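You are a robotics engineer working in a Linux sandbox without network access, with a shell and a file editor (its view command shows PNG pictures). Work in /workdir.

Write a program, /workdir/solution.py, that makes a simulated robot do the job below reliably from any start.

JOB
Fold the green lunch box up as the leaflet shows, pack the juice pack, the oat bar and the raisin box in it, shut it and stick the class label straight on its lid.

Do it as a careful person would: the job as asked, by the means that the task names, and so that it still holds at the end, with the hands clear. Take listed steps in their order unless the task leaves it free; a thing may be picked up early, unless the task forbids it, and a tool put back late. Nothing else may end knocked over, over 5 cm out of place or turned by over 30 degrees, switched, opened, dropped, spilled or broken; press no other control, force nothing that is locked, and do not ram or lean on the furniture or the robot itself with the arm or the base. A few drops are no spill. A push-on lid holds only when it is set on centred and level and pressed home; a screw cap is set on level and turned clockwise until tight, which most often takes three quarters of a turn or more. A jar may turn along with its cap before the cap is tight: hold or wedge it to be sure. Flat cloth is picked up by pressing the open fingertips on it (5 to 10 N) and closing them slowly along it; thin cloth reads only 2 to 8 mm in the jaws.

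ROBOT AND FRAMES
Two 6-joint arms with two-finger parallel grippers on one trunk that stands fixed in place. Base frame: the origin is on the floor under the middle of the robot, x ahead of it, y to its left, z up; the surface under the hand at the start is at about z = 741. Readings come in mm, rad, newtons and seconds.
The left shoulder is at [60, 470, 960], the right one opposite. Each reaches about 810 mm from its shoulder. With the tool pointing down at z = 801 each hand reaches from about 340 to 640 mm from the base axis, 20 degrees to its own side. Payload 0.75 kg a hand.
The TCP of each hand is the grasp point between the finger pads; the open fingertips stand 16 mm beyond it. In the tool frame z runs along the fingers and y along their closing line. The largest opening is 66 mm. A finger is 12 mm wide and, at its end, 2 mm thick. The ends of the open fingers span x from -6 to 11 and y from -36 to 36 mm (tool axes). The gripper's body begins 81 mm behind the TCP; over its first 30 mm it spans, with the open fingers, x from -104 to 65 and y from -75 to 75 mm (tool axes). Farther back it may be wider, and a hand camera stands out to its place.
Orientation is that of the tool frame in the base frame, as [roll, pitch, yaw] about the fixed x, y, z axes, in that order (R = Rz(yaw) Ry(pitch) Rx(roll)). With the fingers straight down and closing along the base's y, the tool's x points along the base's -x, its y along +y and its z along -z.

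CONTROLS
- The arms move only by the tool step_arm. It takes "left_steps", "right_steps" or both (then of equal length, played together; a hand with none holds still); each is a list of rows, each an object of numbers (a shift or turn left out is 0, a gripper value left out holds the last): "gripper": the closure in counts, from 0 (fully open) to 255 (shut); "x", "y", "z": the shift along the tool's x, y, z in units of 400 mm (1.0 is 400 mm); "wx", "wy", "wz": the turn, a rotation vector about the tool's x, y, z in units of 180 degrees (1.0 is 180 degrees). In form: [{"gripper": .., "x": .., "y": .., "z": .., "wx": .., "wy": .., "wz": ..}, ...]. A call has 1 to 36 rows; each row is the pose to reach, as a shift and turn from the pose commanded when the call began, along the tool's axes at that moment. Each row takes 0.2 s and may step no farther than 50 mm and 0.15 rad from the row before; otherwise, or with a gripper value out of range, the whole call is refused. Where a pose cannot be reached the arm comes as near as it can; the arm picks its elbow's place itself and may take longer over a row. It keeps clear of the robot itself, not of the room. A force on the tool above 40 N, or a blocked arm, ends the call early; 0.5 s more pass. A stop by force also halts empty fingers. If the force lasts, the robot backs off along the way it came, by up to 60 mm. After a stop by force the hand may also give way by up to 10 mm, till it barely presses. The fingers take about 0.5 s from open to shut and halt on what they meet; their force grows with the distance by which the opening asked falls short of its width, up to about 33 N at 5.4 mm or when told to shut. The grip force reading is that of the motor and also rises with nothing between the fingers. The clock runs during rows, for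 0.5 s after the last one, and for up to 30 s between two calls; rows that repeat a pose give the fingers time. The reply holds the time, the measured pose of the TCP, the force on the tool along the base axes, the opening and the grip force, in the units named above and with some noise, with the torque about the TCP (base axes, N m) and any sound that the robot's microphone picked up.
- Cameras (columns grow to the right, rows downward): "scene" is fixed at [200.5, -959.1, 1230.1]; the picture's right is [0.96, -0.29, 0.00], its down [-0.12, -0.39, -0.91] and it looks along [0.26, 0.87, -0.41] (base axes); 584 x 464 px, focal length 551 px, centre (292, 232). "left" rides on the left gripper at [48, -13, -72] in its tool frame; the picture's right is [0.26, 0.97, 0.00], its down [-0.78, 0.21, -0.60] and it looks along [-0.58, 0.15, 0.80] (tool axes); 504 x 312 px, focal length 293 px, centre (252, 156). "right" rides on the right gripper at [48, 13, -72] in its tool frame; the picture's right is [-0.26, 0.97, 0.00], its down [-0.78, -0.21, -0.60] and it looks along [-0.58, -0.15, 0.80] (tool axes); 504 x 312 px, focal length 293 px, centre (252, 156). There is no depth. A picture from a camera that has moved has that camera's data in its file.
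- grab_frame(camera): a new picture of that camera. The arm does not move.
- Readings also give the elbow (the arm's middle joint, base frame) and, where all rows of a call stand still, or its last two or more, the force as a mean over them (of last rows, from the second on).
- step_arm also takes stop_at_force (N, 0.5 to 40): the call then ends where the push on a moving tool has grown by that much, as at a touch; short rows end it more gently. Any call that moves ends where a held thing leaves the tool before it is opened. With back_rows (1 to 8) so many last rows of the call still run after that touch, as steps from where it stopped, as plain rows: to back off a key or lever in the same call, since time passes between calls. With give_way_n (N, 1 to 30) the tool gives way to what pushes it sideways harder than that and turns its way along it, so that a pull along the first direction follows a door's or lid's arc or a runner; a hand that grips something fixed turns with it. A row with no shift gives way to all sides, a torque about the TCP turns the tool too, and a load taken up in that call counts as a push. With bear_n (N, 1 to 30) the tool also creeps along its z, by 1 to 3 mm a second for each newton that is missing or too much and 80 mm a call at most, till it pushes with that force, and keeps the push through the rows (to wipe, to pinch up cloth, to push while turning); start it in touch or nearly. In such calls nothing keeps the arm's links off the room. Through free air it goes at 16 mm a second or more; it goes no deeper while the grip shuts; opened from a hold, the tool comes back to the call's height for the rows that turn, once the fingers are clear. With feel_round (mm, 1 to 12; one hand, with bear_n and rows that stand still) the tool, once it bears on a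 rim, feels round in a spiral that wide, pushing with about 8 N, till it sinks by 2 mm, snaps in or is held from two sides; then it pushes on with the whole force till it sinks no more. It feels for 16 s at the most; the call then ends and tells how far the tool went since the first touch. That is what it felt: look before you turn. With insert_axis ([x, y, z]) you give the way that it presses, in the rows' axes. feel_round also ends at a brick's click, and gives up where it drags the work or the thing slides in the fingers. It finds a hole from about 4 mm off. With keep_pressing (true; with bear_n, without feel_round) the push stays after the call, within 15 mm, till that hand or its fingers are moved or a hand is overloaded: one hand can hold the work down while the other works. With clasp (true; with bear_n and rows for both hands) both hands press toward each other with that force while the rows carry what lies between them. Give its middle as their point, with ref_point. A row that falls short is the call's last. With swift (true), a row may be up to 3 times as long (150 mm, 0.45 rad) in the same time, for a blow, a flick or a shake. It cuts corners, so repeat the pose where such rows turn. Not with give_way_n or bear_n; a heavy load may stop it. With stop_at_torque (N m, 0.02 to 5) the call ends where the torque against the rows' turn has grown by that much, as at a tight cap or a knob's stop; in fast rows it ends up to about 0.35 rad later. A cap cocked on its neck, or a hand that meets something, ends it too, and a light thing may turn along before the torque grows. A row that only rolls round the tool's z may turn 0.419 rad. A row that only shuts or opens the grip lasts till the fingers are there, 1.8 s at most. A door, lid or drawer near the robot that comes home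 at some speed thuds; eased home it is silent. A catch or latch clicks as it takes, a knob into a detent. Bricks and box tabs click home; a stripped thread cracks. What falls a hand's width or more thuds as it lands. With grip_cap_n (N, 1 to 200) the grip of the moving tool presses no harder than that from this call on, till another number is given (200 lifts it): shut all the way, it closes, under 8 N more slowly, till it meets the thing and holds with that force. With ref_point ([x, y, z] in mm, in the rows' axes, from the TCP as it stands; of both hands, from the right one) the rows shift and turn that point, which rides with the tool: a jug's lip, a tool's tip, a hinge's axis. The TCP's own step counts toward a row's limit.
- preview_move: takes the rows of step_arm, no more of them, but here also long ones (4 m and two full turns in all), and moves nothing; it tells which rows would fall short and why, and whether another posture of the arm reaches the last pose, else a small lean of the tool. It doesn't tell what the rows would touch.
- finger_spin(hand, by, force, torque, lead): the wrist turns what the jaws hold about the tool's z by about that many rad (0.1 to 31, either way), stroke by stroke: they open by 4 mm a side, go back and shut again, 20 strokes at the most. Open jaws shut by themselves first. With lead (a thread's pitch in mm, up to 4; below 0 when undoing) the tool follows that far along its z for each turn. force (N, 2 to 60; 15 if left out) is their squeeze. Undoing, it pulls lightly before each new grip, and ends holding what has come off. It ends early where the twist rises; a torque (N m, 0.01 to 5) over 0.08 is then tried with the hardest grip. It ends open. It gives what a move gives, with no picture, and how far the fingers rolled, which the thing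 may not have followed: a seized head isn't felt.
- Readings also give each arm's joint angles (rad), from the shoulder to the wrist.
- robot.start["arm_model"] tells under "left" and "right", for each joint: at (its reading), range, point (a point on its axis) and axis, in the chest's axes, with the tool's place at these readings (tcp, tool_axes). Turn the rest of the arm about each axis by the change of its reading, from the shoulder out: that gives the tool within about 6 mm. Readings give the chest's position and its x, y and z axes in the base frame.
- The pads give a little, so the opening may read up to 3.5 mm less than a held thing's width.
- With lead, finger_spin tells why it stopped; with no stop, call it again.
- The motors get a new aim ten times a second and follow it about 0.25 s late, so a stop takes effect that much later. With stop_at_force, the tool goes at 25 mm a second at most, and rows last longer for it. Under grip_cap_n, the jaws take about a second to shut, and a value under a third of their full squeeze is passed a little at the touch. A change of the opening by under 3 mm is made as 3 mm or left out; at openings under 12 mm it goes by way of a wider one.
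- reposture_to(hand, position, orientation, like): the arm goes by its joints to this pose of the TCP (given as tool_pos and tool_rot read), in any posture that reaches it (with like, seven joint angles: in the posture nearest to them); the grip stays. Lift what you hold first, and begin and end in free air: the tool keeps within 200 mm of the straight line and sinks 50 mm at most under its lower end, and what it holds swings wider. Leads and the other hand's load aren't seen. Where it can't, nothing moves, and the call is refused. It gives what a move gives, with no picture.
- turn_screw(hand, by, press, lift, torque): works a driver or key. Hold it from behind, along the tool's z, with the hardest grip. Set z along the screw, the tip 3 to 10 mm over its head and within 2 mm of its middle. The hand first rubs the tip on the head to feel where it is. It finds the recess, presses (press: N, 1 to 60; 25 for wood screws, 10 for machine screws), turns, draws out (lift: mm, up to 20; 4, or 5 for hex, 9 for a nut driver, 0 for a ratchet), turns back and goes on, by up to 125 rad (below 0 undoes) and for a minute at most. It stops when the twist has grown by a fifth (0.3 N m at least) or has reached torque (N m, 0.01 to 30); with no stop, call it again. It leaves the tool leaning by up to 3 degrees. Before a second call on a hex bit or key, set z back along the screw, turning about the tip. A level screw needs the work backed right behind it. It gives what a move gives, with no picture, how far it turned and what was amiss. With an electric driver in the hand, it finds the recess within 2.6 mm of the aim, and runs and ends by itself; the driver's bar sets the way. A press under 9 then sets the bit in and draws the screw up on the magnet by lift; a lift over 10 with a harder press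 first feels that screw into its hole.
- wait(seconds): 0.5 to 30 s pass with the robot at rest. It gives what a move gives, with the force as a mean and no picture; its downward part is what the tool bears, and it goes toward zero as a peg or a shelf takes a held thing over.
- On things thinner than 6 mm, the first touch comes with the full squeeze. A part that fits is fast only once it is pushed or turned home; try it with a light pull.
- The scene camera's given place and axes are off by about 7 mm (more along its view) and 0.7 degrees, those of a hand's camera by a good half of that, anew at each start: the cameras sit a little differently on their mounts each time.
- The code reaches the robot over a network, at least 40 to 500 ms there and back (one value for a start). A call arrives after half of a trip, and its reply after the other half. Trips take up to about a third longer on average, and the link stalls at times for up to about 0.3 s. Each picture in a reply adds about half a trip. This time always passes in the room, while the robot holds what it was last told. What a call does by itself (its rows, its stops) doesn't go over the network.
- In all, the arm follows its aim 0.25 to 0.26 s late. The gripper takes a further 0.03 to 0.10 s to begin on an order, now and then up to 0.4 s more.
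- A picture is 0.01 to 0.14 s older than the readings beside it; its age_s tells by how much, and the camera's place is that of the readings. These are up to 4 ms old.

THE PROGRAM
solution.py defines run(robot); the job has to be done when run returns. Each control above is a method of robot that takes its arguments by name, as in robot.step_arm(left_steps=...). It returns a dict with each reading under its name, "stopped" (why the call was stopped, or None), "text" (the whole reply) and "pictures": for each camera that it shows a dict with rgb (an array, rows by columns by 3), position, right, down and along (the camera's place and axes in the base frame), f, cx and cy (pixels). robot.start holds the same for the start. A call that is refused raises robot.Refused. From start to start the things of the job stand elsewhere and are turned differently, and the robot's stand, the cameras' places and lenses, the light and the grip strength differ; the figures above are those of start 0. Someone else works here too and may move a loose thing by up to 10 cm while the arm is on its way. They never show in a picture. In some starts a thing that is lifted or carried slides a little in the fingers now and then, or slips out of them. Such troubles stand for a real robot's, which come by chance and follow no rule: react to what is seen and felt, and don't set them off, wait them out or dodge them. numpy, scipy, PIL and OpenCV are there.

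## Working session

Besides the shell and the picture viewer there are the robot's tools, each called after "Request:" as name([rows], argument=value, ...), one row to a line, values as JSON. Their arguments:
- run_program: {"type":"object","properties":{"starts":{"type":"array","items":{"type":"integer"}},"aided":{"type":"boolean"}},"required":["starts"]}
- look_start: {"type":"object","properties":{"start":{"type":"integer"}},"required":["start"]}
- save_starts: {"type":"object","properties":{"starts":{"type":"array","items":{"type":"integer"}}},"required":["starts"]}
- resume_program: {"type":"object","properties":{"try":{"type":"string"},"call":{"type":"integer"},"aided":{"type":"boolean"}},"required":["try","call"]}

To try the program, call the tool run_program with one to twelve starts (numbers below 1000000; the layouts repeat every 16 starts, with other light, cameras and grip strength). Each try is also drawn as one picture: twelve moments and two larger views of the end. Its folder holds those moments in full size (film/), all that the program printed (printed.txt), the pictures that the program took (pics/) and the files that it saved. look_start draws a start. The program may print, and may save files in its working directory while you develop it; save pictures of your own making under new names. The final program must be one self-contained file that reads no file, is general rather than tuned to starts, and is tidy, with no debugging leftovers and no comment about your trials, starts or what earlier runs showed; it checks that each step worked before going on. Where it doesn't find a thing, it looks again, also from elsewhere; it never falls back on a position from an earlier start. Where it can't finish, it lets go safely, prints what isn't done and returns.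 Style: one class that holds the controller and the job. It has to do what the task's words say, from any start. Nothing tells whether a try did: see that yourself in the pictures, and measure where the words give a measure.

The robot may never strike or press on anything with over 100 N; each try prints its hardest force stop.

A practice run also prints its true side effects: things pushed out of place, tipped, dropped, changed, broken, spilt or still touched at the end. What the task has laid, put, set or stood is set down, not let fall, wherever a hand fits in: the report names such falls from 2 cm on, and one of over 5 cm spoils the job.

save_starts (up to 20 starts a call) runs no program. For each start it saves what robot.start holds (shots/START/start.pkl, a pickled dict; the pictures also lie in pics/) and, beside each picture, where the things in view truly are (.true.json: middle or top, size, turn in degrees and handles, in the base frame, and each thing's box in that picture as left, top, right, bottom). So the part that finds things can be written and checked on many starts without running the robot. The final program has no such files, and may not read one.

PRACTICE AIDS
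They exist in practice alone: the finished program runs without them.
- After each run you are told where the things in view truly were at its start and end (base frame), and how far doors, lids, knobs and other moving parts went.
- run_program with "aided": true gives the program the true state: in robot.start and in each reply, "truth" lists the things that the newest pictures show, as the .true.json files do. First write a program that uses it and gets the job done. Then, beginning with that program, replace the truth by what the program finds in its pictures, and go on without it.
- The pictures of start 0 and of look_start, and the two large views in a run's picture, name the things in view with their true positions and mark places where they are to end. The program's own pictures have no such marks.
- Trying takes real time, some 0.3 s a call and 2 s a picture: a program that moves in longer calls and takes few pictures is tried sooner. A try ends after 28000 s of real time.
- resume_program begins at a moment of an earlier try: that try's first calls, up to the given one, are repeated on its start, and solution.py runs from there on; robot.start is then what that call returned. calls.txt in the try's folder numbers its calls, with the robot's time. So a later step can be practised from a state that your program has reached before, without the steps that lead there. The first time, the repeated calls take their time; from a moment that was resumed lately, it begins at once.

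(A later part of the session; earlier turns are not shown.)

```bash
cd /workdir && cat dev/mock.py dev/ed.py dev/mont.py; bash dev/o.sh; ls runs | tail -20; cat shots/12/pics/000_scene.true.json | head -120
```

```text
# mock.py start... : runs solution.py's test on a kinematic stand-in (no physics, predictions are believed)
import sys,os,pickle,glob,json,time
os.makedirs('/tmp/mock',exist_ok=True); os.chdir('/tmp/mock')
def one(i):
    G={}; exec(compile(open('/workdir/solution.py').read(),'/workdir/solution.py','exec'),G); globals().update({k:v for k,v in G.items() if k not in('print','__builtins__')})
    J=G['LunchBoxJob']; T={}
    for f in glob.glob(f'/workdir/shots/{i%16}/pics/*.true.json'):
        for t in json.load(open(f))['things']: T[t['name']]=t
    class R:
        class Refused(Exception): pass
        def __init__(s):
            s.start=pickle.load(open(f'/workdir/shots/{i%16}/start.pkl','rb')); s.start['truth']=list(T.values()); s.L=dict(s.start,text='t:',truth=[]); j=J(s); s.cmd=j.command; s.q=j.aim; s.pics=0
        def put(s,h):
            P=s.cmd[h]; s.L=dict(s.L,**{h+'_tool_pos':list(P[:3,3]),h+'_tool_rot':list(Rotation.from_matrix(P[:3,:3]).as_euler('xyz')),h+'_joint angles':np.insert(s.q[h]*JOINT_SIGN[h],2,0)}); return s.L
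        def goto(s,h,P,near):
            s.cmd[h]=P; s.q[h]=min((J.inverse(h,[P],b)[0] for b in(1,-1)),key=lambda q:norm(q-near))
        def reposture_to(s,hand,position,orientation,like):
            P=shift(position);P[:3,:3]=Rotation.from_euler('xyz',orientation).as_matrix(); s.goto(hand,P,np.delete(like,2)*JOINT_SIGN[hand]); return s.put(hand)
        def step_arm(s,**k):
            for h in HANDS:
                B=s.cmd[h]
                for r in k.get(h+'_steps',[]):
                    P=B@shift(400*vec(r['x'],r['y'],r['z']))@turn(180*vec(r['wx'],r['wy'],r['wz']))
                    if max(norm(P[:3,3]-s.cmd[h][:3,3])/50,norm(turn_between(P,s.cmd[h]))/8.59)>1+2*k.get('swift',0): raise s.Refused('row too long')
                    s.goto(h,P,s.q[h]); s.L['t']=round(s.L['t']+.2,1); s.L[h+'_gripper_width']=max(s.min_w,66*(1-r['gripper']/255))
                s.put(h)
            return s.L
        min_w=2.2
        def wait(s,**k): return s.L
        def grab_frame(s,camera): s.pics+=1; return dict(pictures=s.start['pictures'])
    def observe(s,views,*a,**k):
        s.quality=(1,1)
        if not hasattr(s,'got') and not G['CKPT']: b=T['green lunch box']; s.state[:3]=vec(*b['centre'])-1.5*Z; s.state[YAW]=b['yaw']; s.got=1
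        return True
    J.observe=observe; prep=J.prepare; cache={}
    J.prepare=lambda s,c,p: cache.get(c) or cache.setdefault(c,prep(s,c,p))
    r=R(); G['MOCK']=r
    if G['CKPT']:
        d=pickle.loads(zlib.decompress(base64.b85decode(G['CKPT']))); r.cmd=d['command']; r.q=d['aim']
        for h in HANDS: r.put(h)
        r.start=dict(r.L)
    t=time.time(); G['run'](r); o=open('out.txt').read().split('\n')
    print('START',i,'cpu',round(time.time()-t),'pics',r.pics); print('\n'.join(l for l in o if os.environ.get('V') or not l.startswith(('obs','  mv'))))
for i in sys.argv[1:]: one(int(i))
import re,glob
def F(n): return glob.glob(f'/workdir/dev/src/{n}*.py')[0]
def sub(n,a,b):
    s=open(F(n)).read(); assert s.count(a)==1,(s.count(a),a); open(F(n),'w').write(s.replace(a,b))
def put(n,text):
    "replace (or append) whole methods"
    for m in re.split(r'(?m)(?<!@staticmethod\n)^(?=    (?:@staticmethod|def ))',text.strip('\n')+'\n'):
        if not m.strip(): continue
        name=re.search(r'def (\w+)',m).group(1); m=m.rstrip('\n')+'\n\n'
        for f in sorted(glob.glob('/workdir/dev/src/*.py')):
            s=open(f).read(); k=find(name,s)
            if k: open(f,'w').write(s[:k.start()]+m+s[k.end():]); break
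        else: open(F(n),'a').write(m)
def find(name,s): return re.search(r'(?ms)^(    @staticmethod\n)?    def %s\(.*?(?=^    (?:@|def |# ----)|^\S|\Z)'%name,s)
def drop(*names):
    for name in names:
        for f in glob.glob('/workdir/dev/src/*.py'):
            s=open(f).read(); k=find(name,s)
            if k: open(f,'w').write(s[:k.start()]+s[k.end():])
if __name__=='__main__':
    import sys
    for name in sys.argv[1:]:
        for f in glob.glob('/workdir/dev/src/*.py'):
            k=find(name,open(f).read())
            if k: print(k.group(0),end='')
import sys
from PIL import Image, ImageDraw
# usage: mont.py out cols scale rot files...
out,cols,sc,rot=sys.argv[1],int(sys.argv[2]),float(sys.argv[3]),int(sys.argv[4])
ims=[]
for f in sys.argv[5:]:
    im=Image.open(f).convert('RGB').rotate(rot,expand=True)
    im=im.resize((int(im.width*sc),int(im.height*sc)),Image.LANCZOS)
    ImageDraw.Draw(im).text((2,2),f.split('/')[-1],fill=(255,255,0))
    ims.append(im)
w=max(i.width for i in ims);h=max(i.height for i in ims)
W=Image.new('RGB',(w*min(cols,len(ims)),h*((len(ims)+cols-1)//cols)))
for k,i in enumerate(ims): W.paste(i,(w*(k%cols),h*(k//cols)))
W.save(out)
# 049_start12
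shut 209 w8.0 box [-3.  5.] 0 0 fr=81.1 ba=0.0 lfe=89.8 lbe=15.0 lo=90.3 lt=62.9 li=116.8 [ 4.  5. -5.]
near 212 w8.0 box [0. 6.] 0 0 fr=81.2 ba=0.0 lfe=89.8 lbe=15.0 lo=90.3 lt=62.9 li=116.9 [ 4.  4. -6.]
x230 215 w8.0 box [-1. 10.] 0 1 fr=82.4 ba=0.0 lfe=89.7 lbe=15.0 lo=90.3 lt=63.4 li=116.4 [ 2.  8. -5.]
x222 218 w8.0 box [-1. 12.] 1 1 fr=89.7 ba=-0.1 lfe=89.7 lbe=15.0 lo=90.3 lt=63.6 li=116.2 [ 3. 10. -7.]
home 221 w8.0 box [-2.  5.] 0 0 fr=89.7 ba=0.1 lfe=89.7 lbe=15.0 lo=90.3 lt=63.0 li=116.8 [-4. -5.  5.]
== MARK square 221 t 416.9 cpu 1
ease 224 w18.2 box [-2.  5.] 0 0 fr=89.4 ba=-0.0 lfe=89.7 lbe=15.0 lo=89.2 lt=61.0 li=106.6 [-4. -4.  1.]
shut 227 w8.0 box [-3.  6.] 0 0 fr=89.3 ba=0.0 lfe=89.7 lbe=15.0 lo=90.2 lt=65.2 li=114.7 [ 4.  6. -4.]
lean 230 w10.0 box [-1.  7.] 1 0 fr=89.3 ba=-0.0 lfe=89.7 lbe=15.0 lo=90.5 lt=77.3 li=103.1 [-2. -2.  8.]
open 233 w45.0 box [-8.  6.] -1 0 fr=86.6 ba=-0.0 lfe=89.7 lbe=15.0 lo=86.9 lt=56.3 li=91.9 [ 5.  4. -4.]
== MARK end 233 t 426.7 cpu 2
030_start12
031_start12
032_start12
033_start12
034_start12
035_start12
036_start12
037_start12
038_start12
039_start12
040_start12
041_start12
042_start12
043_start12
044_start12
045_start12
046_start12
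047_start12
048_start12
049_start12
{"time_s": 0.0, "things": [{"name": "green lunch box", "centre": [413.0, 209.0, 737.0], "size": [196.0, 108.0, 3.0], "yaw": -55.0, "tilt": 0, "foot_top_z": [735.0, 738.0], "box": [201, 239, 330, 284]}, {"name": "juice pack", "centre": [436.0, -248.0, 750.0], "size": [45.0, 78.0, 30.0], "yaw": -49.0, "tilt": 0, "foot_top_z": [735.0, 765.0], "box": [331, 362, 407, 435]}, {"name": "green lunch box inside", "top": [416.0, 212.0, 738.0], "size": [152.0, 81.0], "yaw": -55.0}, {"name": "oat bar", "centre": [576.0, -106.0, 744.0], "size": [32.0, 84.0, 17.0], "yaw": 146.0, "tilt": 0, "foot_top_z": [735.0, 752.0], "box": [418, 307, 454, 350]}, {"name": "raisin box", "centre": [448.0, -85.0, 744.0], "size": [42.0, 60.0, 18.0], "yaw": 93.0, "tilt": 0, "foot_top_z": [735.0, 753.0], "box": [307, 315, 363, 347]}, {"name": "class label", "centre": [435.0, 546.0, 811.0], "size": [60.0, 80.0, 0.0], "yaw": -91.0, "tilt": 0, "foot_top_z": [810.0, 811.0], "box": [226, 170, 266, 178]}, {"name": "green lunch box left back ear", "centre": [410.0, 353.0, 737.0], "handles": [[397.0, 366.0, 737.0]], "moves": "turns", "axis": [0.81, 0.58, 0.0], "pivot": [426.0, 335.0, 737.0], "now": 0.0, "shut_open": [90.0, 0.0], "box": [232, 229, 268, 240]}, {"name": "green lunch box back wall", "centre": [480.0, 257.0, 737.0], "moves": "turns", "axis": [0.58, -0.81, 0.0], "pivot": [457.0, 241.0, 737.0], "now": -0.0, "shut_open": [90.0, 0.0], "box": [248, 232, 349, 264]}, {"name": "green lunch box left outer wall", "centre": [339.0, 313.0, 737.0], "moves": "turns", "axis": [0.81, 0.58, 0.0], "pivot": [356.0, 289.0, 737.0], "now": -0.0, "shut_open": [90.0, 0.0], "box": [179, 233, 246, 255]}, {"name": "green lunch box left wall top", "centre": [320.0, 340.0, 737.0], "moves": "turns",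 "axis": [0.81, 0.58, 0.0], "pivot": [322.0, 337.0, 737.0], "now": 0.0, "shut_open": [90.0, 0.0], "box": [179, 233, 223, 247]}, {"name": "green lunch box left lid wing", "centre": [484.0, 393.0, 737.0], "handles": [[482.0, 416.0, 737.0]], "moves": "turns", "axis": [0.81, 0.58, 0.0], "pivot": [495.0, 374.0, 737.0], "now": 0.0, "shut_open": [90.0, 0.0], "box": [268, 219, 304, 233]}, {"name": "green lunch box lid", "centre": [547.0, 305.0, 737.0], "moves": "turns", "axis": [0.58, -0.81, 0.0], "pivot": [504.0, 274.0, 737.0], "now": -0.0, "shut_open": [90.0, 0.0], "box": [273, 221, 381, 254]}, {"name": "green lunch box right front ear", "centre": [415.0, 65.0, 737.0], "handles": [[429.0, 53.0, 737.0]], "moves": "turns", "axis": [-0.81, -0.58, 0.0], "pivot": [399.0, 83.0, 737.0], "now": -0.0, "shut_open": [90.0, 0.0], "box": [259, 283, 306, 301]}, {"name": "green lunch box left inner wall", "centre": [302.0, 365.0, 737.0], "handles": [[289.0, 382.0, 737.0]], "moves": "turns", "axis": [0.81, 0.58, 0.0], "pivot": [318.0, 342.0, 737.0], "now": 0.0, "shut_open": [90.0, 0.0], "box": [161, 227, 221, 247]}, {"name": "green lunch box left front ear", "centre": [277.0, 259.0, 737.0], "handles": [[270.0, 276.0, 737.0]], "moves": "turns", "axis": [0.81, 0.58, 0.0], "pivot": [289.0, 238.0, 737.0], "now": -0.0, "shut_open": [90.0, 0.0], "box": [166, 249, 200, 264]}, {"name": "green lunch box front wall", "centre": [345.0, 161.0, 737.0], "moves": "turns", "axis": [-0.58, 0.81, 0.0], "pivot": [369.0, 178.0, 737.0], "now": 0.0, "shut_open": [90.0, 0.0], "box": [175, 255, 285, 295]}]}
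```

```bash
cd /workdir && cat /tmp/t.py - > /tmp/a.py <<E
def test(j):
    def at(p,l,w,f=0): return j.across('left outer',-6,-1,0,j.footing())(vec(*p),l,w,f)
    mv(j,[at((-6,15),90,18)],dwell=1); mv(j,[at((-1,15),90,0)],dwell=3); st(j,'shut')
    for l in (100,106,112,118,124):
        mv(j,[at((-1,15),l,0)],dwell=3,push=8); st(j,'lean%d'%l)
    mv(j,[at((-1,15),100,0)],dwell=3,push=8); st(j,'back')
    mv(j,[at((-1,15),90,0)],dwell=3,push=8); st(j,'back')
    mv(j,[at((-3.4,15),90,0),at((-3.4,15),90,45)],dwell=2); st(j,'open')
E
python dev/build.py 049 square < /tmp/a.py
```

```text
resume 049_start12 221
```

Request:
resume_program(try="049_start12", call=221, aided=true)

```text
start 12: the program ran to its end; ended at 441 s after 28 calls; force stops 0; side effects: none; picture: runs/050_start12/film.png
truly, at the start (base frame, mm): green lunch box middle [413.0, 209.0, 737.0], turned -55.0 degrees; juice pack middle [436.0, -248.0, 750.0], turned -49.0 degrees; green lunch box inside top [416.0, 212.0, 738.0], turned -55.0 degrees; oat bar middle [576.0, -106.0, 744.0], turned 146.0 degrees; raisin box middle [448.0, -85.0, 744.0], turned 93.0 degrees; class label middle [435.0, 546.0, 811.0], turned -91.0 degrees; green lunch box left back ear middle [410.0, 353.0, 737.0], turned to 0.0 degrees (shut 90.0, open 0.0); green lunch box back wall middle [480.0, 257.0, 737.0], turned to -0.0 degrees (shut 90.0, open 0.0); green lunch box left outer wall middle [339.0, 313.0, 737.0], turned to -0.0 degrees (shut 90.0, open 0.0); green lunch box left wall top middle [320.0, 340.0, 737.0], turned to 0.0 degrees (shut 90.0, open 0.0); green lunch box left lid wing middle [484.0, 393.0, 737.0], turned to 0.0 degrees (shut 90.0, open 0.0); green lunch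 box lid middle [547.0, 305.0, 737.0], turned to -0.0 degrees (shut 90.0, open 0.0); green lunch box right front ear middle [415.0, 65.0, 737.0], turned to -0.0 degrees (shut 90.0, open 0.0); green lunch box left inner wall middle [302.0, 365.0, 737.0], turned to 0.0 degrees (shut 90.0, open 0.0); green lunch box left front ear middle [277.0, 259.0, 737.0], turned to -0.0 degrees (shut 90.0, open 0.0); green lunch box front wall middle [345.0, 161.0, 737.0], turned to 0.0 degrees (shut 90.0, open 0.0)
truly, at the end (base frame, mm): green lunch box middle [369.0, 204.0, 737.0], turned -85.0 degrees; juice pack middle [436.0, -248.0, 750.0], turned -49.0 degrees; green lunch box inside top [373.0, 204.0, 738.0], turned -85.0 degrees; oat bar middle [576.0, -106.0, 744.0], turned 146.0 degrees; raisin box middle [448.0, -85.0, 744.0], turned 93.0 degrees; class label middle [435.0, 546.0, 811.0], turned -91.0 degrees; green lunch box left inner wall middle [361.0, 295.0, 768.0], turned to 107.2 degrees (shut 90.0, open 0.0); green lunch box left outer wall middle [361.0, 302.0, 766.0], turned to 89.8 degrees (shut 90.0, open 0.0); green lunch box left wall top middle [361.0, 298.0, 796.0], turned to 71.8 degrees (shut 90.0, open 0.0); green lunch box left back ear middle [440.0, 328.0, 743.0], turned to 15.0 degrees (shut 90.0, open 0.0); green lunch box front wall middle [315.0, 199.0, 766.0], turned to 89.2 degrees (shut 90.0, open 0.0); green lunch box back wall middle [452.0, 211.0, 737.0], turned to -0.0 degrees (shut 90.0, open 0.0); green lunch box left lid wing middle [524.0, 326.0, 737.0], turned to 1.2 degrees (shut 90.0, open 0.0); green lunch box lid middle [533.0, 218.0, 737.0], turned to 0.1 degrees (shut 90.0, open 0.0); green lunch box right front ear middle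 [325.0, 81.0, 764.0], turned to -1.2 degrees (shut 90.0, open 0.0); green lunch box right outer wall middle [381.0, 77.0, 737.0], turned to 0.2 degrees (shut 90.0, open 0.0)
truly, parts that move: green lunch box left back ear turns from 90 (shut) to 0 (open) degrees: 0 at the start, 0 to 15 on the way, 15 at the end; green lunch box back wall turns from 90 (shut) to 0 (open) degrees: -0 at the start, -0.1 to 0.1 on the way, -0 at the end; green lunch box left outer wall turns from 90 (shut) to 0 (open) degrees: -0 at the start, -0 to 90.5 on the way, 89.8 at the end; green lunch box left wall top turns from 90 (shut) to 0 (open) degrees: 0 at the start, 0 to 81.1 on the way, 71.8 at the end; green lunch box left lid wing turns from 90 (shut) to 0 (open) degrees: 0 at the start, 0 to 1.3 on the way, 1.2 at the end; green lunch box lid turns from 90 (shut) to 0 (open) degrees: -0 at the start, -0.1 to 0.2 on the way, 0.1 at the end; green lunch box right front ear turns from 90 (shut) to 0 (open) degrees: -0 at the start, -1.2 to -0 on the way, -1.2 at the end; green lunch box left inner wall turns from 90 (shut) to 0 (open) degrees: 0 at the start, 0 to 120.3 on the way, 107.2 at the end
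```

```bash
cd /workdir && bash dev/o.sh
```

```text
# 050_start12
shut 225 w8.0 box [-3.  6.] 0 0 fr=89.1 ba=-0.0 lfe=89.7 lbe=15.0 lo=90.2 lt=65.2 li=114.7 [ 3.  4. -7.]
lean100 228 w10.0 box [-1.  8.] 1 0 fr=89.2 ba=-0.0 lfe=89.7 lbe=15.0 lo=90.5 lt=77.5 li=102.9 [-1. -0. 10.]
  ! 229 heard: click, click
lean106 231 w14.0 box [1. 9.] 0 1 fr=89.2 ba=-0.0 lfe=89.7 lbe=15.0 lo=90.5 lt=80.0 li=100.4 [-6. -4. 10.]
lean112 234 w18.2 box [ 3. 10.] 0 1 fr=89.2 ba=-0.0 lfe=89.7 lbe=15.0 lo=90.5 lt=80.2 li=100.3 [-6. -4. 10.]
lean118 237 w22.8 box [5. 9.] 0 1 fr=89.2 ba=-0.0 lfe=89.9 lbe=15.0 lo=90.5 lt=80.3 li=100.1 [-6. -3. 12.]
lean124 240 w28.0 box [ 6. 10.] 0 2 fr=89.2 ba=-0.0 lfe=89.9 lbe=15.0 lo=90.5 lt=81.1 li=99.4 [-8. -4. 14.]
back 243 w9.2 box [1. 8.] 1 1 fr=89.2 ba=-0.0 lfe=89.9 lbe=15.0 lo=90.4 lt=79.3 li=101.2 [ 5.  5. -1.]
back 246 w8.2 box [-4.  4.] 0 1 fr=89.2 ba=-0.0 lfe=89.9 lbe=15.0 lo=89.9 lt=73.1 li=107.1 [ 4.  6. -4.]
open 249 w45.2 box [-3.  4.] 0 0 fr=89.2 ba=-0.0 lfe=89.9 lbe=15.0 lo=89.8 lt=71.8 li=107.2 [-0. -0. -5.]
== MARK end 249 t 440.5 cpu 2
```

```bash
cd /workdir && cat /tmp/t.py - > /tmp/a.py <<E
def test(j):
    def at(p,l,w,f=0): return j.across('left outer',-6,-1,0,j.footing())(vec(*p),l,w,f)
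    st(j,'start')
    for l,p in ((100,8),(106,8),(106,16),(112,16),(112,24),(120,24),(100,24),(112,24)):
        mv(j,[at((-1,15),l,0)],dwell=5,push=p); st(j,'lean%d %d'%(l,p))
    mv(j,[at((-1,15),90,0)],dwell=3); st(j,'back')
    mv(j,[at((-3.4,15),90,0),at((-3.4,15),90,45)],dwell=2); st(j,'open')
E
python dev/build.py 047 closed < /tmp/a.py
```

```text
resume 047_start12 205
```

Request:
resume_program(try="047_start12", call=205, aided=true)

```text
start 12: the program ran to its end; ended at 432 s after 32 calls; force stops 0; side effects: lunch box left inner is still touched; picture: runs/051_start12/film.png
truly, at the start (base frame, mm): green lunch box middle [413.0, 209.0, 737.0], turned -55.0 degrees; juice pack middle [436.0, -248.0, 750.0], turned -49.0 degrees; green lunch box inside top [416.0, 212.0, 738.0], turned -55.0 degrees; oat bar middle [576.0, -106.0, 744.0], turned 146.0 degrees; raisin box middle [448.0, -85.0, 744.0], turned 93.0 degrees; class label middle [435.0, 546.0, 811.0], turned -91.0 degrees; green lunch box left back ear middle [410.0, 353.0, 737.0], turned to 0.0 degrees (shut 90.0, open 0.0); green lunch box back wall middle [480.0, 257.0, 737.0], turned to -0.0 degrees (shut 90.0, open 0.0); green lunch box left outer wall middle [339.0, 313.0, 737.0], turned to -0.0 degrees (shut 90.0, open 0.0); green lunch box left wall top middle [320.0, 340.0, 737.0], turned to 0.0 degrees (shut 90.0, open 0.0); green lunch box left lid wing middle [484.0, 393.0, 737.0], turned to 0.0 degrees (shut 90.0, open 0.0); green lunch box lid middle [547.0, 305.0, 737.0], turned to -0.0 degrees (shut 90.0, open 0.0); green lunch box right front ear middle [415.0, 65.0, 737.0], turned to -0.0 degrees (shut 90.0, open 0.0); green lunch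 box left inner wall middle [302.0, 365.0, 737.0], turned to 0.0 degrees (shut 90.0, open 0.0); green lunch box left front ear middle [277.0, 259.0, 737.0], turned to -0.0 degrees (shut 90.0, open 0.0); green lunch box front wall middle [345.0, 161.0, 737.0], turned to 0.0 degrees (shut 90.0, open 0.0)
truly, at the end (base frame, mm): green lunch box middle [369.0, 208.0, 737.0], turned -85.0 degrees; juice pack middle [436.0, -248.0, 750.0], turned -49.0 degrees; green lunch box inside top [373.0, 208.0, 738.0], turned -85.0 degrees; oat bar middle [576.0, -106.0, 744.0], turned 146.0 degrees; raisin box middle [448.0, -85.0, 744.0], turned 93.0 degrees; class label middle [435.0, 546.0, 811.0], turned -91.0 degrees; green lunch box left inner wall middle [362.0, 287.0, 776.0], turned to 92.5 degrees (shut 90.0, open 0.0); green lunch box left outer wall middle [360.0, 307.0, 766.0], turned to 87.5 degrees (shut 90.0, open 0.0); green lunch box left wall top middle [361.0, 306.0, 797.0], turned to 55.1 degrees (shut 90.0, open 0.0); green lunch box left front ear middle [327.0, 300.0, 767.0], turned to 88.9 degrees (shut 90.0, open 0.0); green lunch box left back ear middle [440.0, 332.0, 743.0], turned to 15.0 degrees (shut 90.0, open 0.0); green lunch box front wall middle [311.0, 203.0, 765.0], turned to 82.0 degrees (shut 90.0, open 0.0); green lunch box back wall middle [452.0, 215.0, 737.0], turned to -0.0 degrees (shut 90.0, open 0.0); green lunch box left lid wing middle [524.0, 330.0, 737.0], turned to 1.2 degrees (shut 90.0, open 0.0); green lunch box lid middle [533.0, 222.0, 737.0], turned to 0.1 degrees (shut 90.0, open 0.0); green lunch box right front ear middle [321.0, 85.0, 764.0], turned to -1.2 degrees (shut 90.0, open 0.0)
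truly, parts that move: green lunch box left back ear turns from 90 (shut) to 0 (open) degrees: 0 at the start, 0 to 15 on the way, 15 at the end; green lunch box back wall turns from 90 (shut) to 0 (open) degrees: -0 at the start, -0 to -0 on the way, -0 at the end; green lunch box left outer wall turns from 90 (shut) to 0 (open) degrees: -0 at the start, -0 to 90.5 on the way, 87.5 at the end; green lunch box left wall top turns from 90 (shut) to 0 (open) degrees: 0 at the start, 0 to 73.2 on the way, 55.1 at the end; green lunch box left lid wing turns from 90 (shut) to 0 (open) degrees: 0 at the start, 0 to 1.3 on the way, 1.2 at the end; green lunch box lid turns from 90 (shut) to 0 (open) degrees: -0 at the start, -0 to 0.1 on the way, 0.1 at the end; green lunch box right front ear turns from 90 (shut) to 0 (open) degrees: -0 at the start, -1.2 to -0 on the way, -1.2 at the end; green lunch box left inner wall turns from 90 (shut) to 0 (open) degrees: 0 at the start, 0 to 121 on the way, 92.5 at the end
```

```bash
cd /workdir && bash dev/o.sh
```

```text
# 051_start12
start 207 w8.0 box [-2.  6.] 0 1 fr=81.0 ba=-0.0 lfe=89.9 lbe=15.0 lo=90.4 lt=59.3 li=120.3 [0. 1. 4.]
lean100 8 210 w10.0 box [-1.  7.] 0 0 fr=81.4 ba=-0.0 lfe=90.0 lbe=15.0 lo=90.5 lt=68.3 li=111.8 [-4. -1. 11.]
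lean106 8 213 w14.0 box [0. 8.] 0 0 fr=81.7 ba=0.0 lfe=90.0 lbe=15.0 lo=90.5 lt=69.8 li=110.3 [-5. -3.  8.]
lean106 16 216 w14.2 box [0. 8.] 0 0 fr=81.9 ba=0.0 lfe=90.0 lbe=15.0 lo=90.5 lt=70.3 li=109.9 [-0.  3. 14.]
lean112 16 219 w19.0 box [1. 8.] 0 0 fr=82.0 ba=0.0 lfe=90.0 lbe=15.0 lo=90.5 lt=71.4 li=108.8 [-4. -3. 10.]
lean112 24 222 w19.0 box [1. 8.] 0 0 fr=82.1 ba=0.0 lfe=90.0 lbe=15.0 lo=90.5 lt=71.0 li=109.2 [ 0.  4. 21.]
lean120 24 225 w25.5 box [4. 8.] 0 0 fr=82.2 ba=0.0 lfe=90.0 lbe=15.0 lo=90.5 lt=73.2 li=107.1 [-6. -2. 17.]
lean100 24 228 w9.8 box [1. 7.] 1 0 fr=82.1 ba=0.0 lfe=90.0 lbe=15.0 lo=90.5 lt=59.3 li=120.3 [5. 4. 3.]
lean112 24 231 w19.5 box [2. 8.] 1 0 fr=82.2 ba=0.0 lfe=90.0 lbe=15.0 lo=90.5 lt=68.3 li=111.7 [-5. -3. 17.]
back 234 w8.0 box [-2.  5.] 0 1 fr=82.2 ba=0.0 lfe=90.0 lbe=15.0 lo=90.4 lt=58.6 li=121.0 [ 5.  5. -6.]
open 237 w45.5 box [-7.  4.] 0 0 fr=82.0 ba=-0.0 lfe=88.9 lbe=15.0 lo=87.5 lt=55.1 li=92.5 [ 1. -1.  2.]
== MARK end 237 t 431.6 cpu 2
```

```bash
cd /workdir && cat /tmp/t.py - > /tmp/a.py <<E
def test(j):
    def at(p,l,w,f=0): return j.across('left outer',-6,-1,0,j.footing())(vec(*p),l,w,f)
    t=time.time()
    for l,p in ((110,8),(128,20)):
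        mv(j,[at((-4,15),l,0)],dwell=5,push=p); st(j,'lean%d %d'%(l,p))
    for i in range(5):
        j.reply=j.robot.wait(seconds=20); st(j,'wait %d'%(time.time()-t))
    mv(j,[at((-1,15),90,0)],dwell=3); st(j,'back')
    mv(j,[at((-3.4,15),90,0),at((-3.4,15),90,66),at((-3.4,130),90,66)],dwell=2); st(j,'open')
E
python dev/build.py 047 closed < /tmp/a.py
```

```text
resume 047_start12 205
```

Request:
resume_program(try="047_start12", call=205, aided=true)

```text
start 12: the program ran to its end; ended at 529 s after 27 calls; force stops 0; side effects: none; picture: runs/052_start12/film.png
truly, at the start (base frame, mm): green lunch box middle [413.0, 209.0, 737.0], turned -55.0 degrees; juice pack middle [436.0, -248.0, 750.0], turned -49.0 degrees; green lunch box inside top [416.0, 212.0, 738.0], turned -55.0 degrees; oat bar middle [576.0, -106.0, 744.0], turned 146.0 degrees; raisin box middle [448.0, -85.0, 744.0], turned 93.0 degrees; class label middle [435.0, 546.0, 811.0], turned -91.0 degrees; green lunch box left back ear middle [410.0, 353.0, 737.0], turned to 0.0 degrees (shut 90.0, open 0.0); green lunch box back wall middle [480.0, 257.0, 737.0], turned to -0.0 degrees (shut 90.0, open 0.0); green lunch box left outer wall middle [339.0, 313.0, 737.0], turned to -0.0 degrees (shut 90.0, open 0.0); green lunch box left wall top middle [320.0, 340.0, 737.0], turned to 0.0 degrees (shut 90.0, open 0.0); green lunch box left lid wing middle [484.0, 393.0, 737.0], turned to 0.0 degrees (shut 90.0, open 0.0); green lunch box lid middle [547.0, 305.0, 737.0], turned to -0.0 degrees (shut 90.0, open 0.0); green lunch box right front ear middle [415.0, 65.0, 737.0], turned to -0.0 degrees (shut 90.0, open 0.0); green lunch box left inner wall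 middle [302.0, 365.0, 737.0], turned to 0.0 degrees (shut 90.0, open 0.0); green lunch box left front ear middle [277.0, 259.0, 737.0], turned to -0.0 degrees (shut 90.0, open 0.0); green lunch box front wall middle [345.0, 161.0, 737.0], turned to 0.0 degrees (shut 90.0, open 0.0)
truly, at the end (base frame, mm): green lunch box middle [370.0, 199.0, 737.0], turned -84.0 degrees; juice pack middle [436.0, -248.0, 750.0], turned -49.0 degrees; green lunch box inside top [374.0, 199.0, 738.0], turned -84.0 degrees; oat bar middle [576.0, -106.0, 744.0], turned 146.0 degrees; raisin box middle [448.0, -85.0, 744.0], turned 93.0 degrees; class label middle [435.0, 546.0, 811.0], turned -91.0 degrees; green lunch box left inner wall middle [358.0, 304.0, 796.0], turned to 72.0 degrees (shut 90.0, open 0.0); green lunch box left wall top middle [355.0, 332.0, 786.0], turned to 42.3 degrees (shut 90.0, open 0.0); green lunch box left front ear middle [322.0, 294.0, 769.0], turned to 77.0 degrees (shut 90.0, open 0.0); green lunch box left outer wall middle [357.0, 314.0, 760.0], turned to 51.3 degrees (shut 90.0, open 0.0); green lunch box left back ear middle [438.0, 324.0, 743.0], turned to 15.0 degrees (shut 90.0, open 0.0); green lunch box front wall middle [310.0, 192.0, 765.0], turned to 77.8 degrees (shut 90.0, open 0.0); green lunch box back wall middle [452.0, 207.0, 737.0], turned to 0.2 degrees (shut 90.0, open 0.0); green lunch box left lid wing middle [522.0, 324.0, 737.0], turned to 1.2 degrees (shut 90.0, open 0.0); green lunch box lid middle [533.0, 216.0, 737.0], turned to 0.1 degrees (shut 90.0, open 0.0); green lunch box right front ear middle [322.0, 74.0, 764.0], turned to -1.1 degrees (shut 90.0, open 0.0)
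truly, parts that move: green lunch box left back ear turns from 90 (shut) to 0 (open) degrees: 0 at the start, 0 to 15 on the way, 15 at the end; green lunch box back wall turns from 90 (shut) to 0 (open) degrees: -0 at the start, -0 to 0.2 on the way, 0.2 at the end; green lunch box left outer wall turns from 90 (shut) to 0 (open) degrees: -0 at the start, -0 to 90.5 on the way, 51.3 at the end; green lunch box left wall top turns from 90 (shut) to 0 (open) degrees: 0 at the start, 0 to 69.6 on the way, 42.3 at the end; green lunch box left lid wing turns from 90 (shut) to 0 (open) degrees: 0 at the start, 0 to 1.3 on the way, 1.2 at the end; green lunch box lid turns from 90 (shut) to 0 (open) degrees: -0 at the start, -0 to 0.1 on the way, 0.1 at the end; green lunch box right front ear turns from 90 (shut) to 0 (open) degrees: -0 at the start, -1.2 to -0 on the way, -1.1 at the end; green lunch box left inner wall turns from 90 (shut) to 0 (open) degrees: 0 at the start, 0 to 121.2 on the way, 72 at the end
```

```bash
cd /workdir && bash dev/o.sh
```

```text
# 052_start12
lean110 8 208 w17.0 box [6. 8.] 0 0 fr=81.4 ba=-0.0 lfe=90.0 lbe=15.0 lo=90.5 lt=67.2 li=112.8 [-2.  2. 10.]
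lean128 20 211 w32.2 box [12. 10.] 1 0 fr=81.8 ba=0.0 lfe=90.0 lbe=15.0 lo=90.5 lt=69.4 li=110.7 [-4.  1. 15.]
wait 49 214 w32.5 box [12. 10.] 1 0 fr=82.2 ba=0.0 lfe=90.0 lbe=15.0 lo=90.5 lt=69.5 li=110.6 [-4.  0. 17.]
wait 81 217 w32.5 box [12. 10.] 1 0 fr=82.2 ba=0.0 lfe=90.0 lbe=15.0 lo=90.5 lt=69.6 li=110.6 [-6. -2. 17.]
wait 111 220 w32.5 box [12. 10.] 1 0 fr=82.2 ba=0.0 lfe=90.0 lbe=15.0 lo=90.5 lt=69.6 li=110.6 [-5. -2. 18.]
wait 143 223 w32.5 box [12. 10.] 1 0 fr=82.2 ba=0.0 lfe=90.0 lbe=15.0 lo=90.5 lt=69.5 li=110.6 [-6. -2. 18.]
wait 179 226 w32.5 box [12. 10.] 1 0 fr=82.2 ba=0.0 lfe=90.0 lbe=15.0 lo=90.5 lt=69.6 li=110.6 [-4. -1. 18.]
back 229 w8.0 box [-3.  5.] 0 1 fr=82.1 ba=0.0 lfe=89.9 lbe=15.0 lo=90.4 lt=58.3 li=121.2 [ 5.  6. -5.]
open 232 w66.0 box [2. 5.] 1 0 fr=77.8 ba=0.2 lfe=77.0 lbe=15.0 lo=51.3 lt=42.3 li=72.0 [-0.  0. -5.]
== MARK end 232 t 528.4 cpu 1
```

```bash
cd /workdir && cat dev/lay.py; python - <<E
import json,glob,numpy as np
for i in range(16):
    T={}
    for f in glob.glob(f'shots/{i}/pics/*.true.json'):
        for t in json.load(open(f))['things']: T[t['name']]=t
    print(i,*['%s(%d,%d,%d)'%(n[:3],*T[n]['centre'][:2],T[n]['yaw']) if n in T else '-' for n in ('green lunch box','juice pack','oat bar','raisin box','class label')],json.load(open(f'shots/{i}/pics/000_scene.json')).get('position'))
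E
```

```text
import sys,json,glob; sys.path.insert(0,'/workdir/dev')
from lib0 import *
HALF=np.array([(0,-101),(5.5,-102.5),(9.5,-106.5),(11,-112.8),(96.5,-112.7),(96.5,-110.6),(120.7,-109.1),(145.6,-95.2),(145.7,-61.5),(141,-56.7),(96.5,-57.9),(96.5,-56),(158.5,-55.3),(158.5,-51.5),(221,-48.3),(221.2,48.1),(158.5,51.3),(158.5,55.2),(96.5,56.1),(96.5,58.3),(141,56.6),(145.9,61.5),(146,94.8),(120.9,108.9),(96.5,110.7),(96.5,113.4),(88.5,113.9),(88.5,115.6),(102.1,120.5),(112.3,128),(122.8,139),(136.9,160.6),(136.9,194.8),(88.6,212.2),(88.5,219),(82.8,219),(82.6,254.1),(77,264.9),(65.8,271.3),(0,271.3)])
OUT=np.r_[HALF,(HALF*[-1,1])[::-1]]
TAB=[(-7,135),(31,279),(54,147),(14,157),(-1,120),(55,105),(12,164),(12,133),(52,226),(14,145),(54,136),(4,115),(15,194),(0,219),(-13,119),(12,211)]
def things(i):
    T={}
    for f in glob.glob(f'/workdir/shots/{i}/pics/*.true.json'):
        for t in json.load(open(f))['things']: T[t['name']]=t
    return T
if __name__=='__main__':
    ims=[]
    for i in range(16):
        T=things(i); im=np.full((290,480,3),255,np.uint8)
        px=lambda P:np.int32([[(1100-p[1])/4,(1000-p[0])/4] for p in P])
        def poly(P,t,col): cv2.polylines(im,[px((Rz(t['yaw'])[:2,:2]@np.array(P).T).T+t['centre'][:2])],True,col)
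        rect=lambda a,b:np.array([(-a,-b),(a,-b),(a,b),(-a,b)])/2
        b=T['green lunch box']; poly(OUT,b,(0,140,0)); poly(rect(196,108),b,(0,140,0))
        for n,c in (('juice pack',(0,120,255)),('oat bar',(255,0,0)),('raisin box',(160,0,160)),('class label',(0,0,255))):
            if n in T: poly(rect(*T[n]['size'][:2]),T[n],c)
        l=T['class label']; poly(rect(120,118)+[0,42.4],l,(0,0,0))
        cv2.polylines(im,[px([(170,590),(170,-590),(-100,-590),(-100,590)])],True,(80,80,80))
        a,d=TAB[i]; n=Rz(a)[:2,0];t=Rz(a)[:2,1];e=b['centre'][:2]-n*d
        for k in (0,490): cv2.polylines(im,[px([e+n*k-t*900,e+n*k+t*900])],False,(150,150,150))
        for y in (470,-470):
            for r in (3,300,550): cv2.circle(im,tuple(map(int,px([(60,y)])[0])),r//4,(200,200,255))
        cv2.putText(im,str(i),(5,20),0,.7,(0,0,0)); im[0]=0;im[:,0]=0; ims.append(im)
        print(i,[(k[:3],v['centre'][:2],v['yaw']) for k,v in T.items() if not k.startswith('green')])
    cv2.imwrite('/tmp/m.png',np.vstack([np.hstack(ims[k:k+4]) for k in range(0,16,4)]))
0 gre(346,-134,-60) jui(426,-389,12) oat(534,-466,138) rai(294,-412,49) cla(629,252,-122) [200.5, -959.1, 1230.1]
1 gre(406,114,100) jui(401,-222,-45) oat(571,-125,-66) rai(315,-150,-80) cla(277,546,-69) [519.5, -746.8, 1181.5]
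2 gre(318,360,-15) jui(600,136,6) oat(619,456,-6) rai(730,334,98) cla(176,714,-53) [918.7, -313.7, 1191.4]
3 gre(354,-8,-39) jui(376,-325,147) oat(660,-250,114) rai(551,-313,36) cla(263,395,-63) [313.9, -849.7, 1232.2]
4 gre(355,-97,-100) jui(627,-315,110) oat(361,-508,-81) rai(355,-367,-63) cla(623,246,-86) [266.8, 743.4, 1159.7]
5 gre(324,430,-39) jui(641,294,80) oat(676,435,-83) rai(539,672,-116) cla(126,790,-24) [664.8, -334.6, 1194.3]
6 gre(297,25,-102) jui(361,-265,-130) oat(516,-274,-173) rai(562,-159,-17) cla(399,368,-76) [204.9, -817.1, 1105.6]
7 gre(347,133,156) jui(551,-362,-81) oat(403,-161,-156) rai(657,-235,-66) cla(281,350,-56) [136.8, 902.9, 1140.7]
8 gre(309,389,-36) jui(539,123,-56) oat(674,371,-138) rai(554,323,130) cla(126,695,-65) [736.3, -430.3, 1123.5]
9 gre(340,28,-110) jui(376,-384,44) oat(415,-233,161) rai(605,-336,-137) cla(421,343,-42) [308.1, -1281.4, 1354.7]
10 gre(195,639,-23) jui(663,507,-70) oat(500,650,118) rai(487,450,134) cla(19,917,-7) [-574.7, 1024.8, 1296.9]
11 gre(377,-28,-81) jui(428,-304,-70) oat(562,-238,-161) rai(548,-399,58) cla(521,297,-50) [217.4, 734.9, 1254.4]
12 gre(413,209,-55) jui(436,-248,-49) oat(576,-106,146) rai(448,-85,93) cla(435,546,-91) [229.3, -783.8, 1105.3]
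13 gre(417,-10,72) jui(352,-359,-95) oat(495,-327,31) rai(261,-193,53) cla(493,400,-64) [169.6, 902.7, 1066.2]
14 gre(506,25,-124) jui(502,-405,-129) oat(437,-281,-66) rai(623,-279,-7) cla(774,368,-118) [342.4, 881.6, 1094.8]
15 gre(372,-6,27) jui(510,-333,-176) oat(397,-297,36) rai(298,-324,137) cla(296,337,-73) [278.0, -937.4, 1055.5]
```

```bash
cd /workdir && python dev/lay.py >/dev/null
```

```text
(no output)
```

View /tmp/m.png

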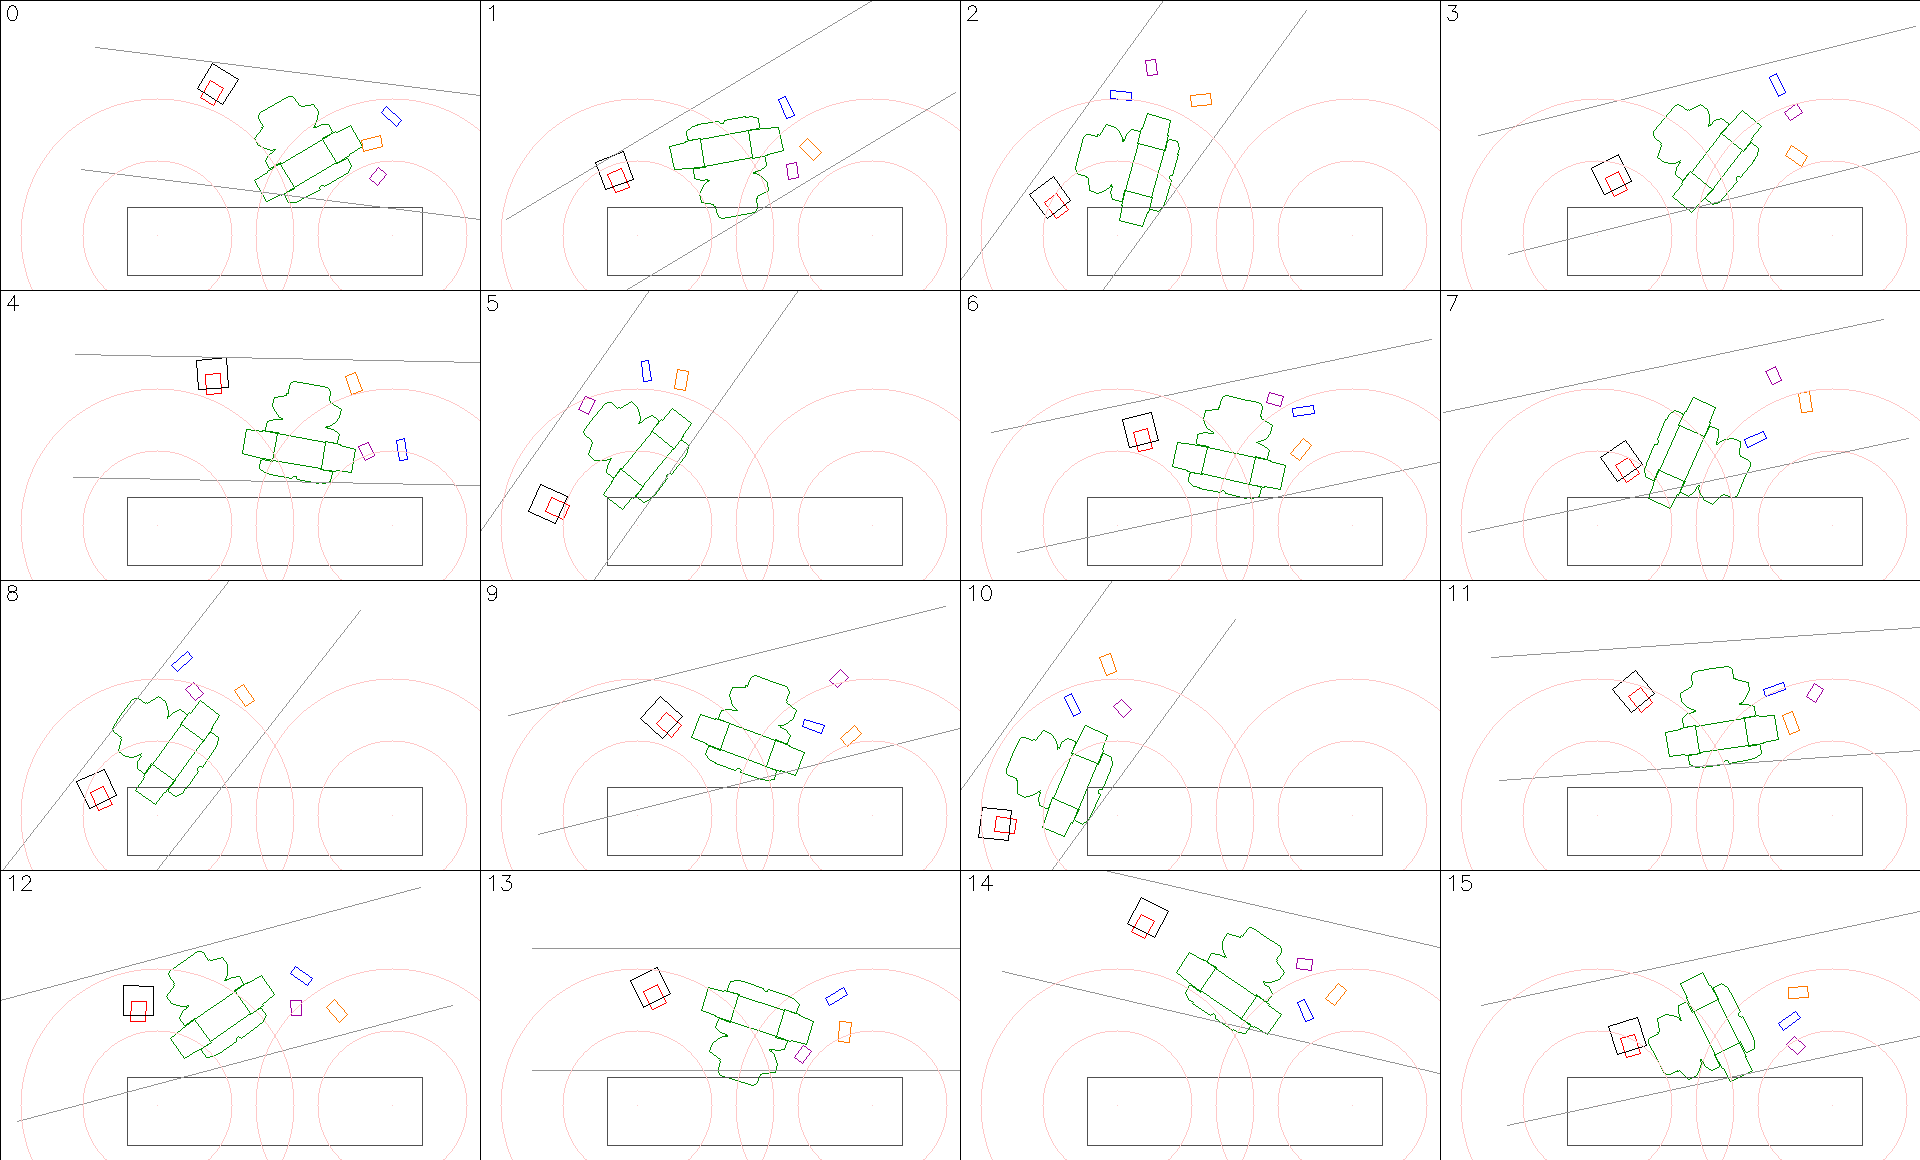

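```bash
cd /workdir && cat /tmp/t.py - > /tmp/a.py <<E
def test(j):
    def at(p,l,w,f=0): return j.across('left outer',-6,-1,0,j.footing())(vec(*p),l,w,f)
    def out(l,h=25):
        # outer fingertip on the outer wall at height h, inner pad on the top inner corner
        w=(vec(-8.3,61)-vec(1.5,h))@polar(1,l+90)
        return at((1.5+3,h),l,w,OUTER)[0],0
    st(j,'start')
    for l,p in ((75,10),(60,20),(50,25)):
        mv(j,[out(l,17)],dwell=5,push=p); st(j,'lean%d %d'%(l,p))
    for i in range(2):
        j.reply=j.robot.wait(seconds=5); st(j,'wait')
    for l,p in ((58,25),(66,25),(74,25),(82,25),(90,15),(100,8),(106,8)):
        mv(j,[out(l,17)] if l<90 else [at((-1,15),l,0)],dwell=15,push=p); st(j,'lean%d %d'%(l,p))
    mv(j,[at((-1,15),90,0)],dwell=3); st(j,'back')
    mv(j,[at((-3.4,15),90,0),at((-3.4,15),90,66),at((-3.4,130),90,66)],dwell=2); st(j,'open')
E
python dev/build.py 047 closed < /tmp/a.py; python dev/mock.py 12 | tail -3
```

```text
resume 047_start12 205
open 249 w66.0 box [-2.  6.] 0 1 fr=81.0 ba=-0.0 lfe=89.9 lbe=15.0 lo=90.4 lt=59.3 li=120.3 [ 0.  1. -0.]
== MARK end 249 t 31.4 cpu 1
```

Request:
resume_program(try="047_start12", call=205, aided=true)

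```text
start 12: the program ran to its end; ended at 466 s after 44 calls; force stops 0; side effects: none; picture: runs/053_start12/film.png
truly, at the start (base frame, mm): green lunch box middle [413.0, 209.0, 737.0], turned -55.0 degrees; juice pack middle [436.0, -248.0, 750.0], turned -49.0 degrees; green lunch box inside top [416.0, 212.0, 738.0], turned -55.0 degrees; oat bar middle [576.0, -106.0, 744.0], turned 146.0 degrees; raisin box middle [448.0, -85.0, 744.0], turned 93.0 degrees; class label middle [435.0, 546.0, 811.0], turned -91.0 degrees; green lunch box left back ear middle [410.0, 353.0, 737.0], turned to 0.0 degrees (shut 90.0, open 0.0); green lunch box back wall middle [480.0, 257.0, 737.0], turned to -0.0 degrees (shut 90.0, open 0.0); green lunch box left outer wall middle [339.0, 313.0, 737.0], turned to -0.0 degrees (shut 90.0, open 0.0); green lunch box left wall top middle [320.0, 340.0, 737.0], turned to 0.0 degrees (shut 90.0, open 0.0); green lunch box left lid wing middle [484.0, 393.0, 737.0], turned to 0.0 degrees (shut 90.0, open 0.0); green lunch box lid middle [547.0, 305.0, 737.0], turned to -0.0 degrees (shut 90.0, open 0.0); green lunch box right front ear middle [415.0, 65.0, 737.0], turned to -0.0 degrees (shut 90.0, open 0.0); green lunch box left inner wall middle [302.0, 365.0, 737.0], turned to 0.0 degrees (shut 90.0, open 0.0); green lunch box left front ear middle [277.0, 259.0, 737.0], turned to -0.0 degrees (shut 90.0, open 0.0); green lunch box front wall middle [345.0, 161.0, 737.0], turned to 0.0 degrees (shut 90.0, open 0.0)
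truly, at the end (base frame, mm): green lunch box middle [368.0, 200.0, 737.0], turned -84.0 degrees; juice pack middle [436.0, -248.0, 750.0], turned -49.0 degrees; green lunch box inside top [372.0, 201.0, 738.0], turned -84.0 degrees; oat bar middle [576.0, -106.0, 744.0], turned 146.0 degrees; raisin box middle [448.0, -85.0, 744.0], turned 93.0 degrees; class label middle [435.0, 546.0, 811.0], turned -91.0 degrees; green lunch box left inner wall middle [357.0, 306.0, 796.0], turned to 72.3 degrees (shut 90.0, open 0.0); green lunch box left wall top middle [354.0, 334.0, 786.0], turned to 42.1 degrees (shut 90.0, open 0.0); green lunch box left front ear middle [320.0, 296.0, 769.0], turned to 77.0 degrees (shut 90.0, open 0.0); green lunch box left outer wall middle [356.0, 316.0, 760.0], turned to 51.3 degrees (shut 90.0, open 0.0); green lunch box front wall middle [308.0, 194.0, 765.0], turned to 77.8 degrees (shut 90.0, open 0.0); green lunch box left back ear middle [437.0, 326.0, 743.0], turned to 15.2 degrees (shut 90.0, open 0.0); green lunch box back wall middle [451.0, 209.0, 737.0], turned to -0.0 degrees (shut 90.0, open 0.0); green lunch box left lid wing middle [521.0, 325.0, 737.0], turned to 1.3 degrees (shut 90.0, open 0.0); green lunch box lid middle [532.0, 218.0, 737.0], turned to 0.1 degrees (shut 90.0, open 0.0); green lunch box right front ear middle [321.0, 76.0, 764.0], turned to -1.2 degrees (shut 90.0, open 0.0)
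truly, parts that move: green lunch box left back ear turns from 90 (shut) to 0 (open) degrees: 0 at the start, 0 to 29.7 on the way, 15.2 at the end; green lunch box back wall turns from 90 (shut) to 0 (open) degrees: -0 at the start, -0 to 5.6 on the way, -0 at the end; green lunch box left outer wall turns from 90 (shut) to 0 (open) degrees: -0 at the start, -0 to 90.5 on the way, 51.3 at the end; green lunch box left wall top turns from 90 (shut) to 0 (open) degrees: 0 at the start, 0 to 68.1 on the way, 42.1 at the end; green lunch box left lid wing turns from 90 (shut) to 0 (open) degrees: 0 at the start, 0 to 11 on the way, 1.3 at the end; green lunch box lid turns from 90 (shut) to 0 (open) degrees: -0 at the start, -0 to 1.7 on the way, 0.1 at the end; green lunch box right front ear turns from 90 (shut) to 0 (open) degrees: -0 at the start, -1.2 to -0 on the way, -1.2 at the end; green lunch box left inner wall turns from 90 (shut) to 0 (open) degrees: 0 at the start, 0 to 121.4 on the way, 72.3 at the end
```

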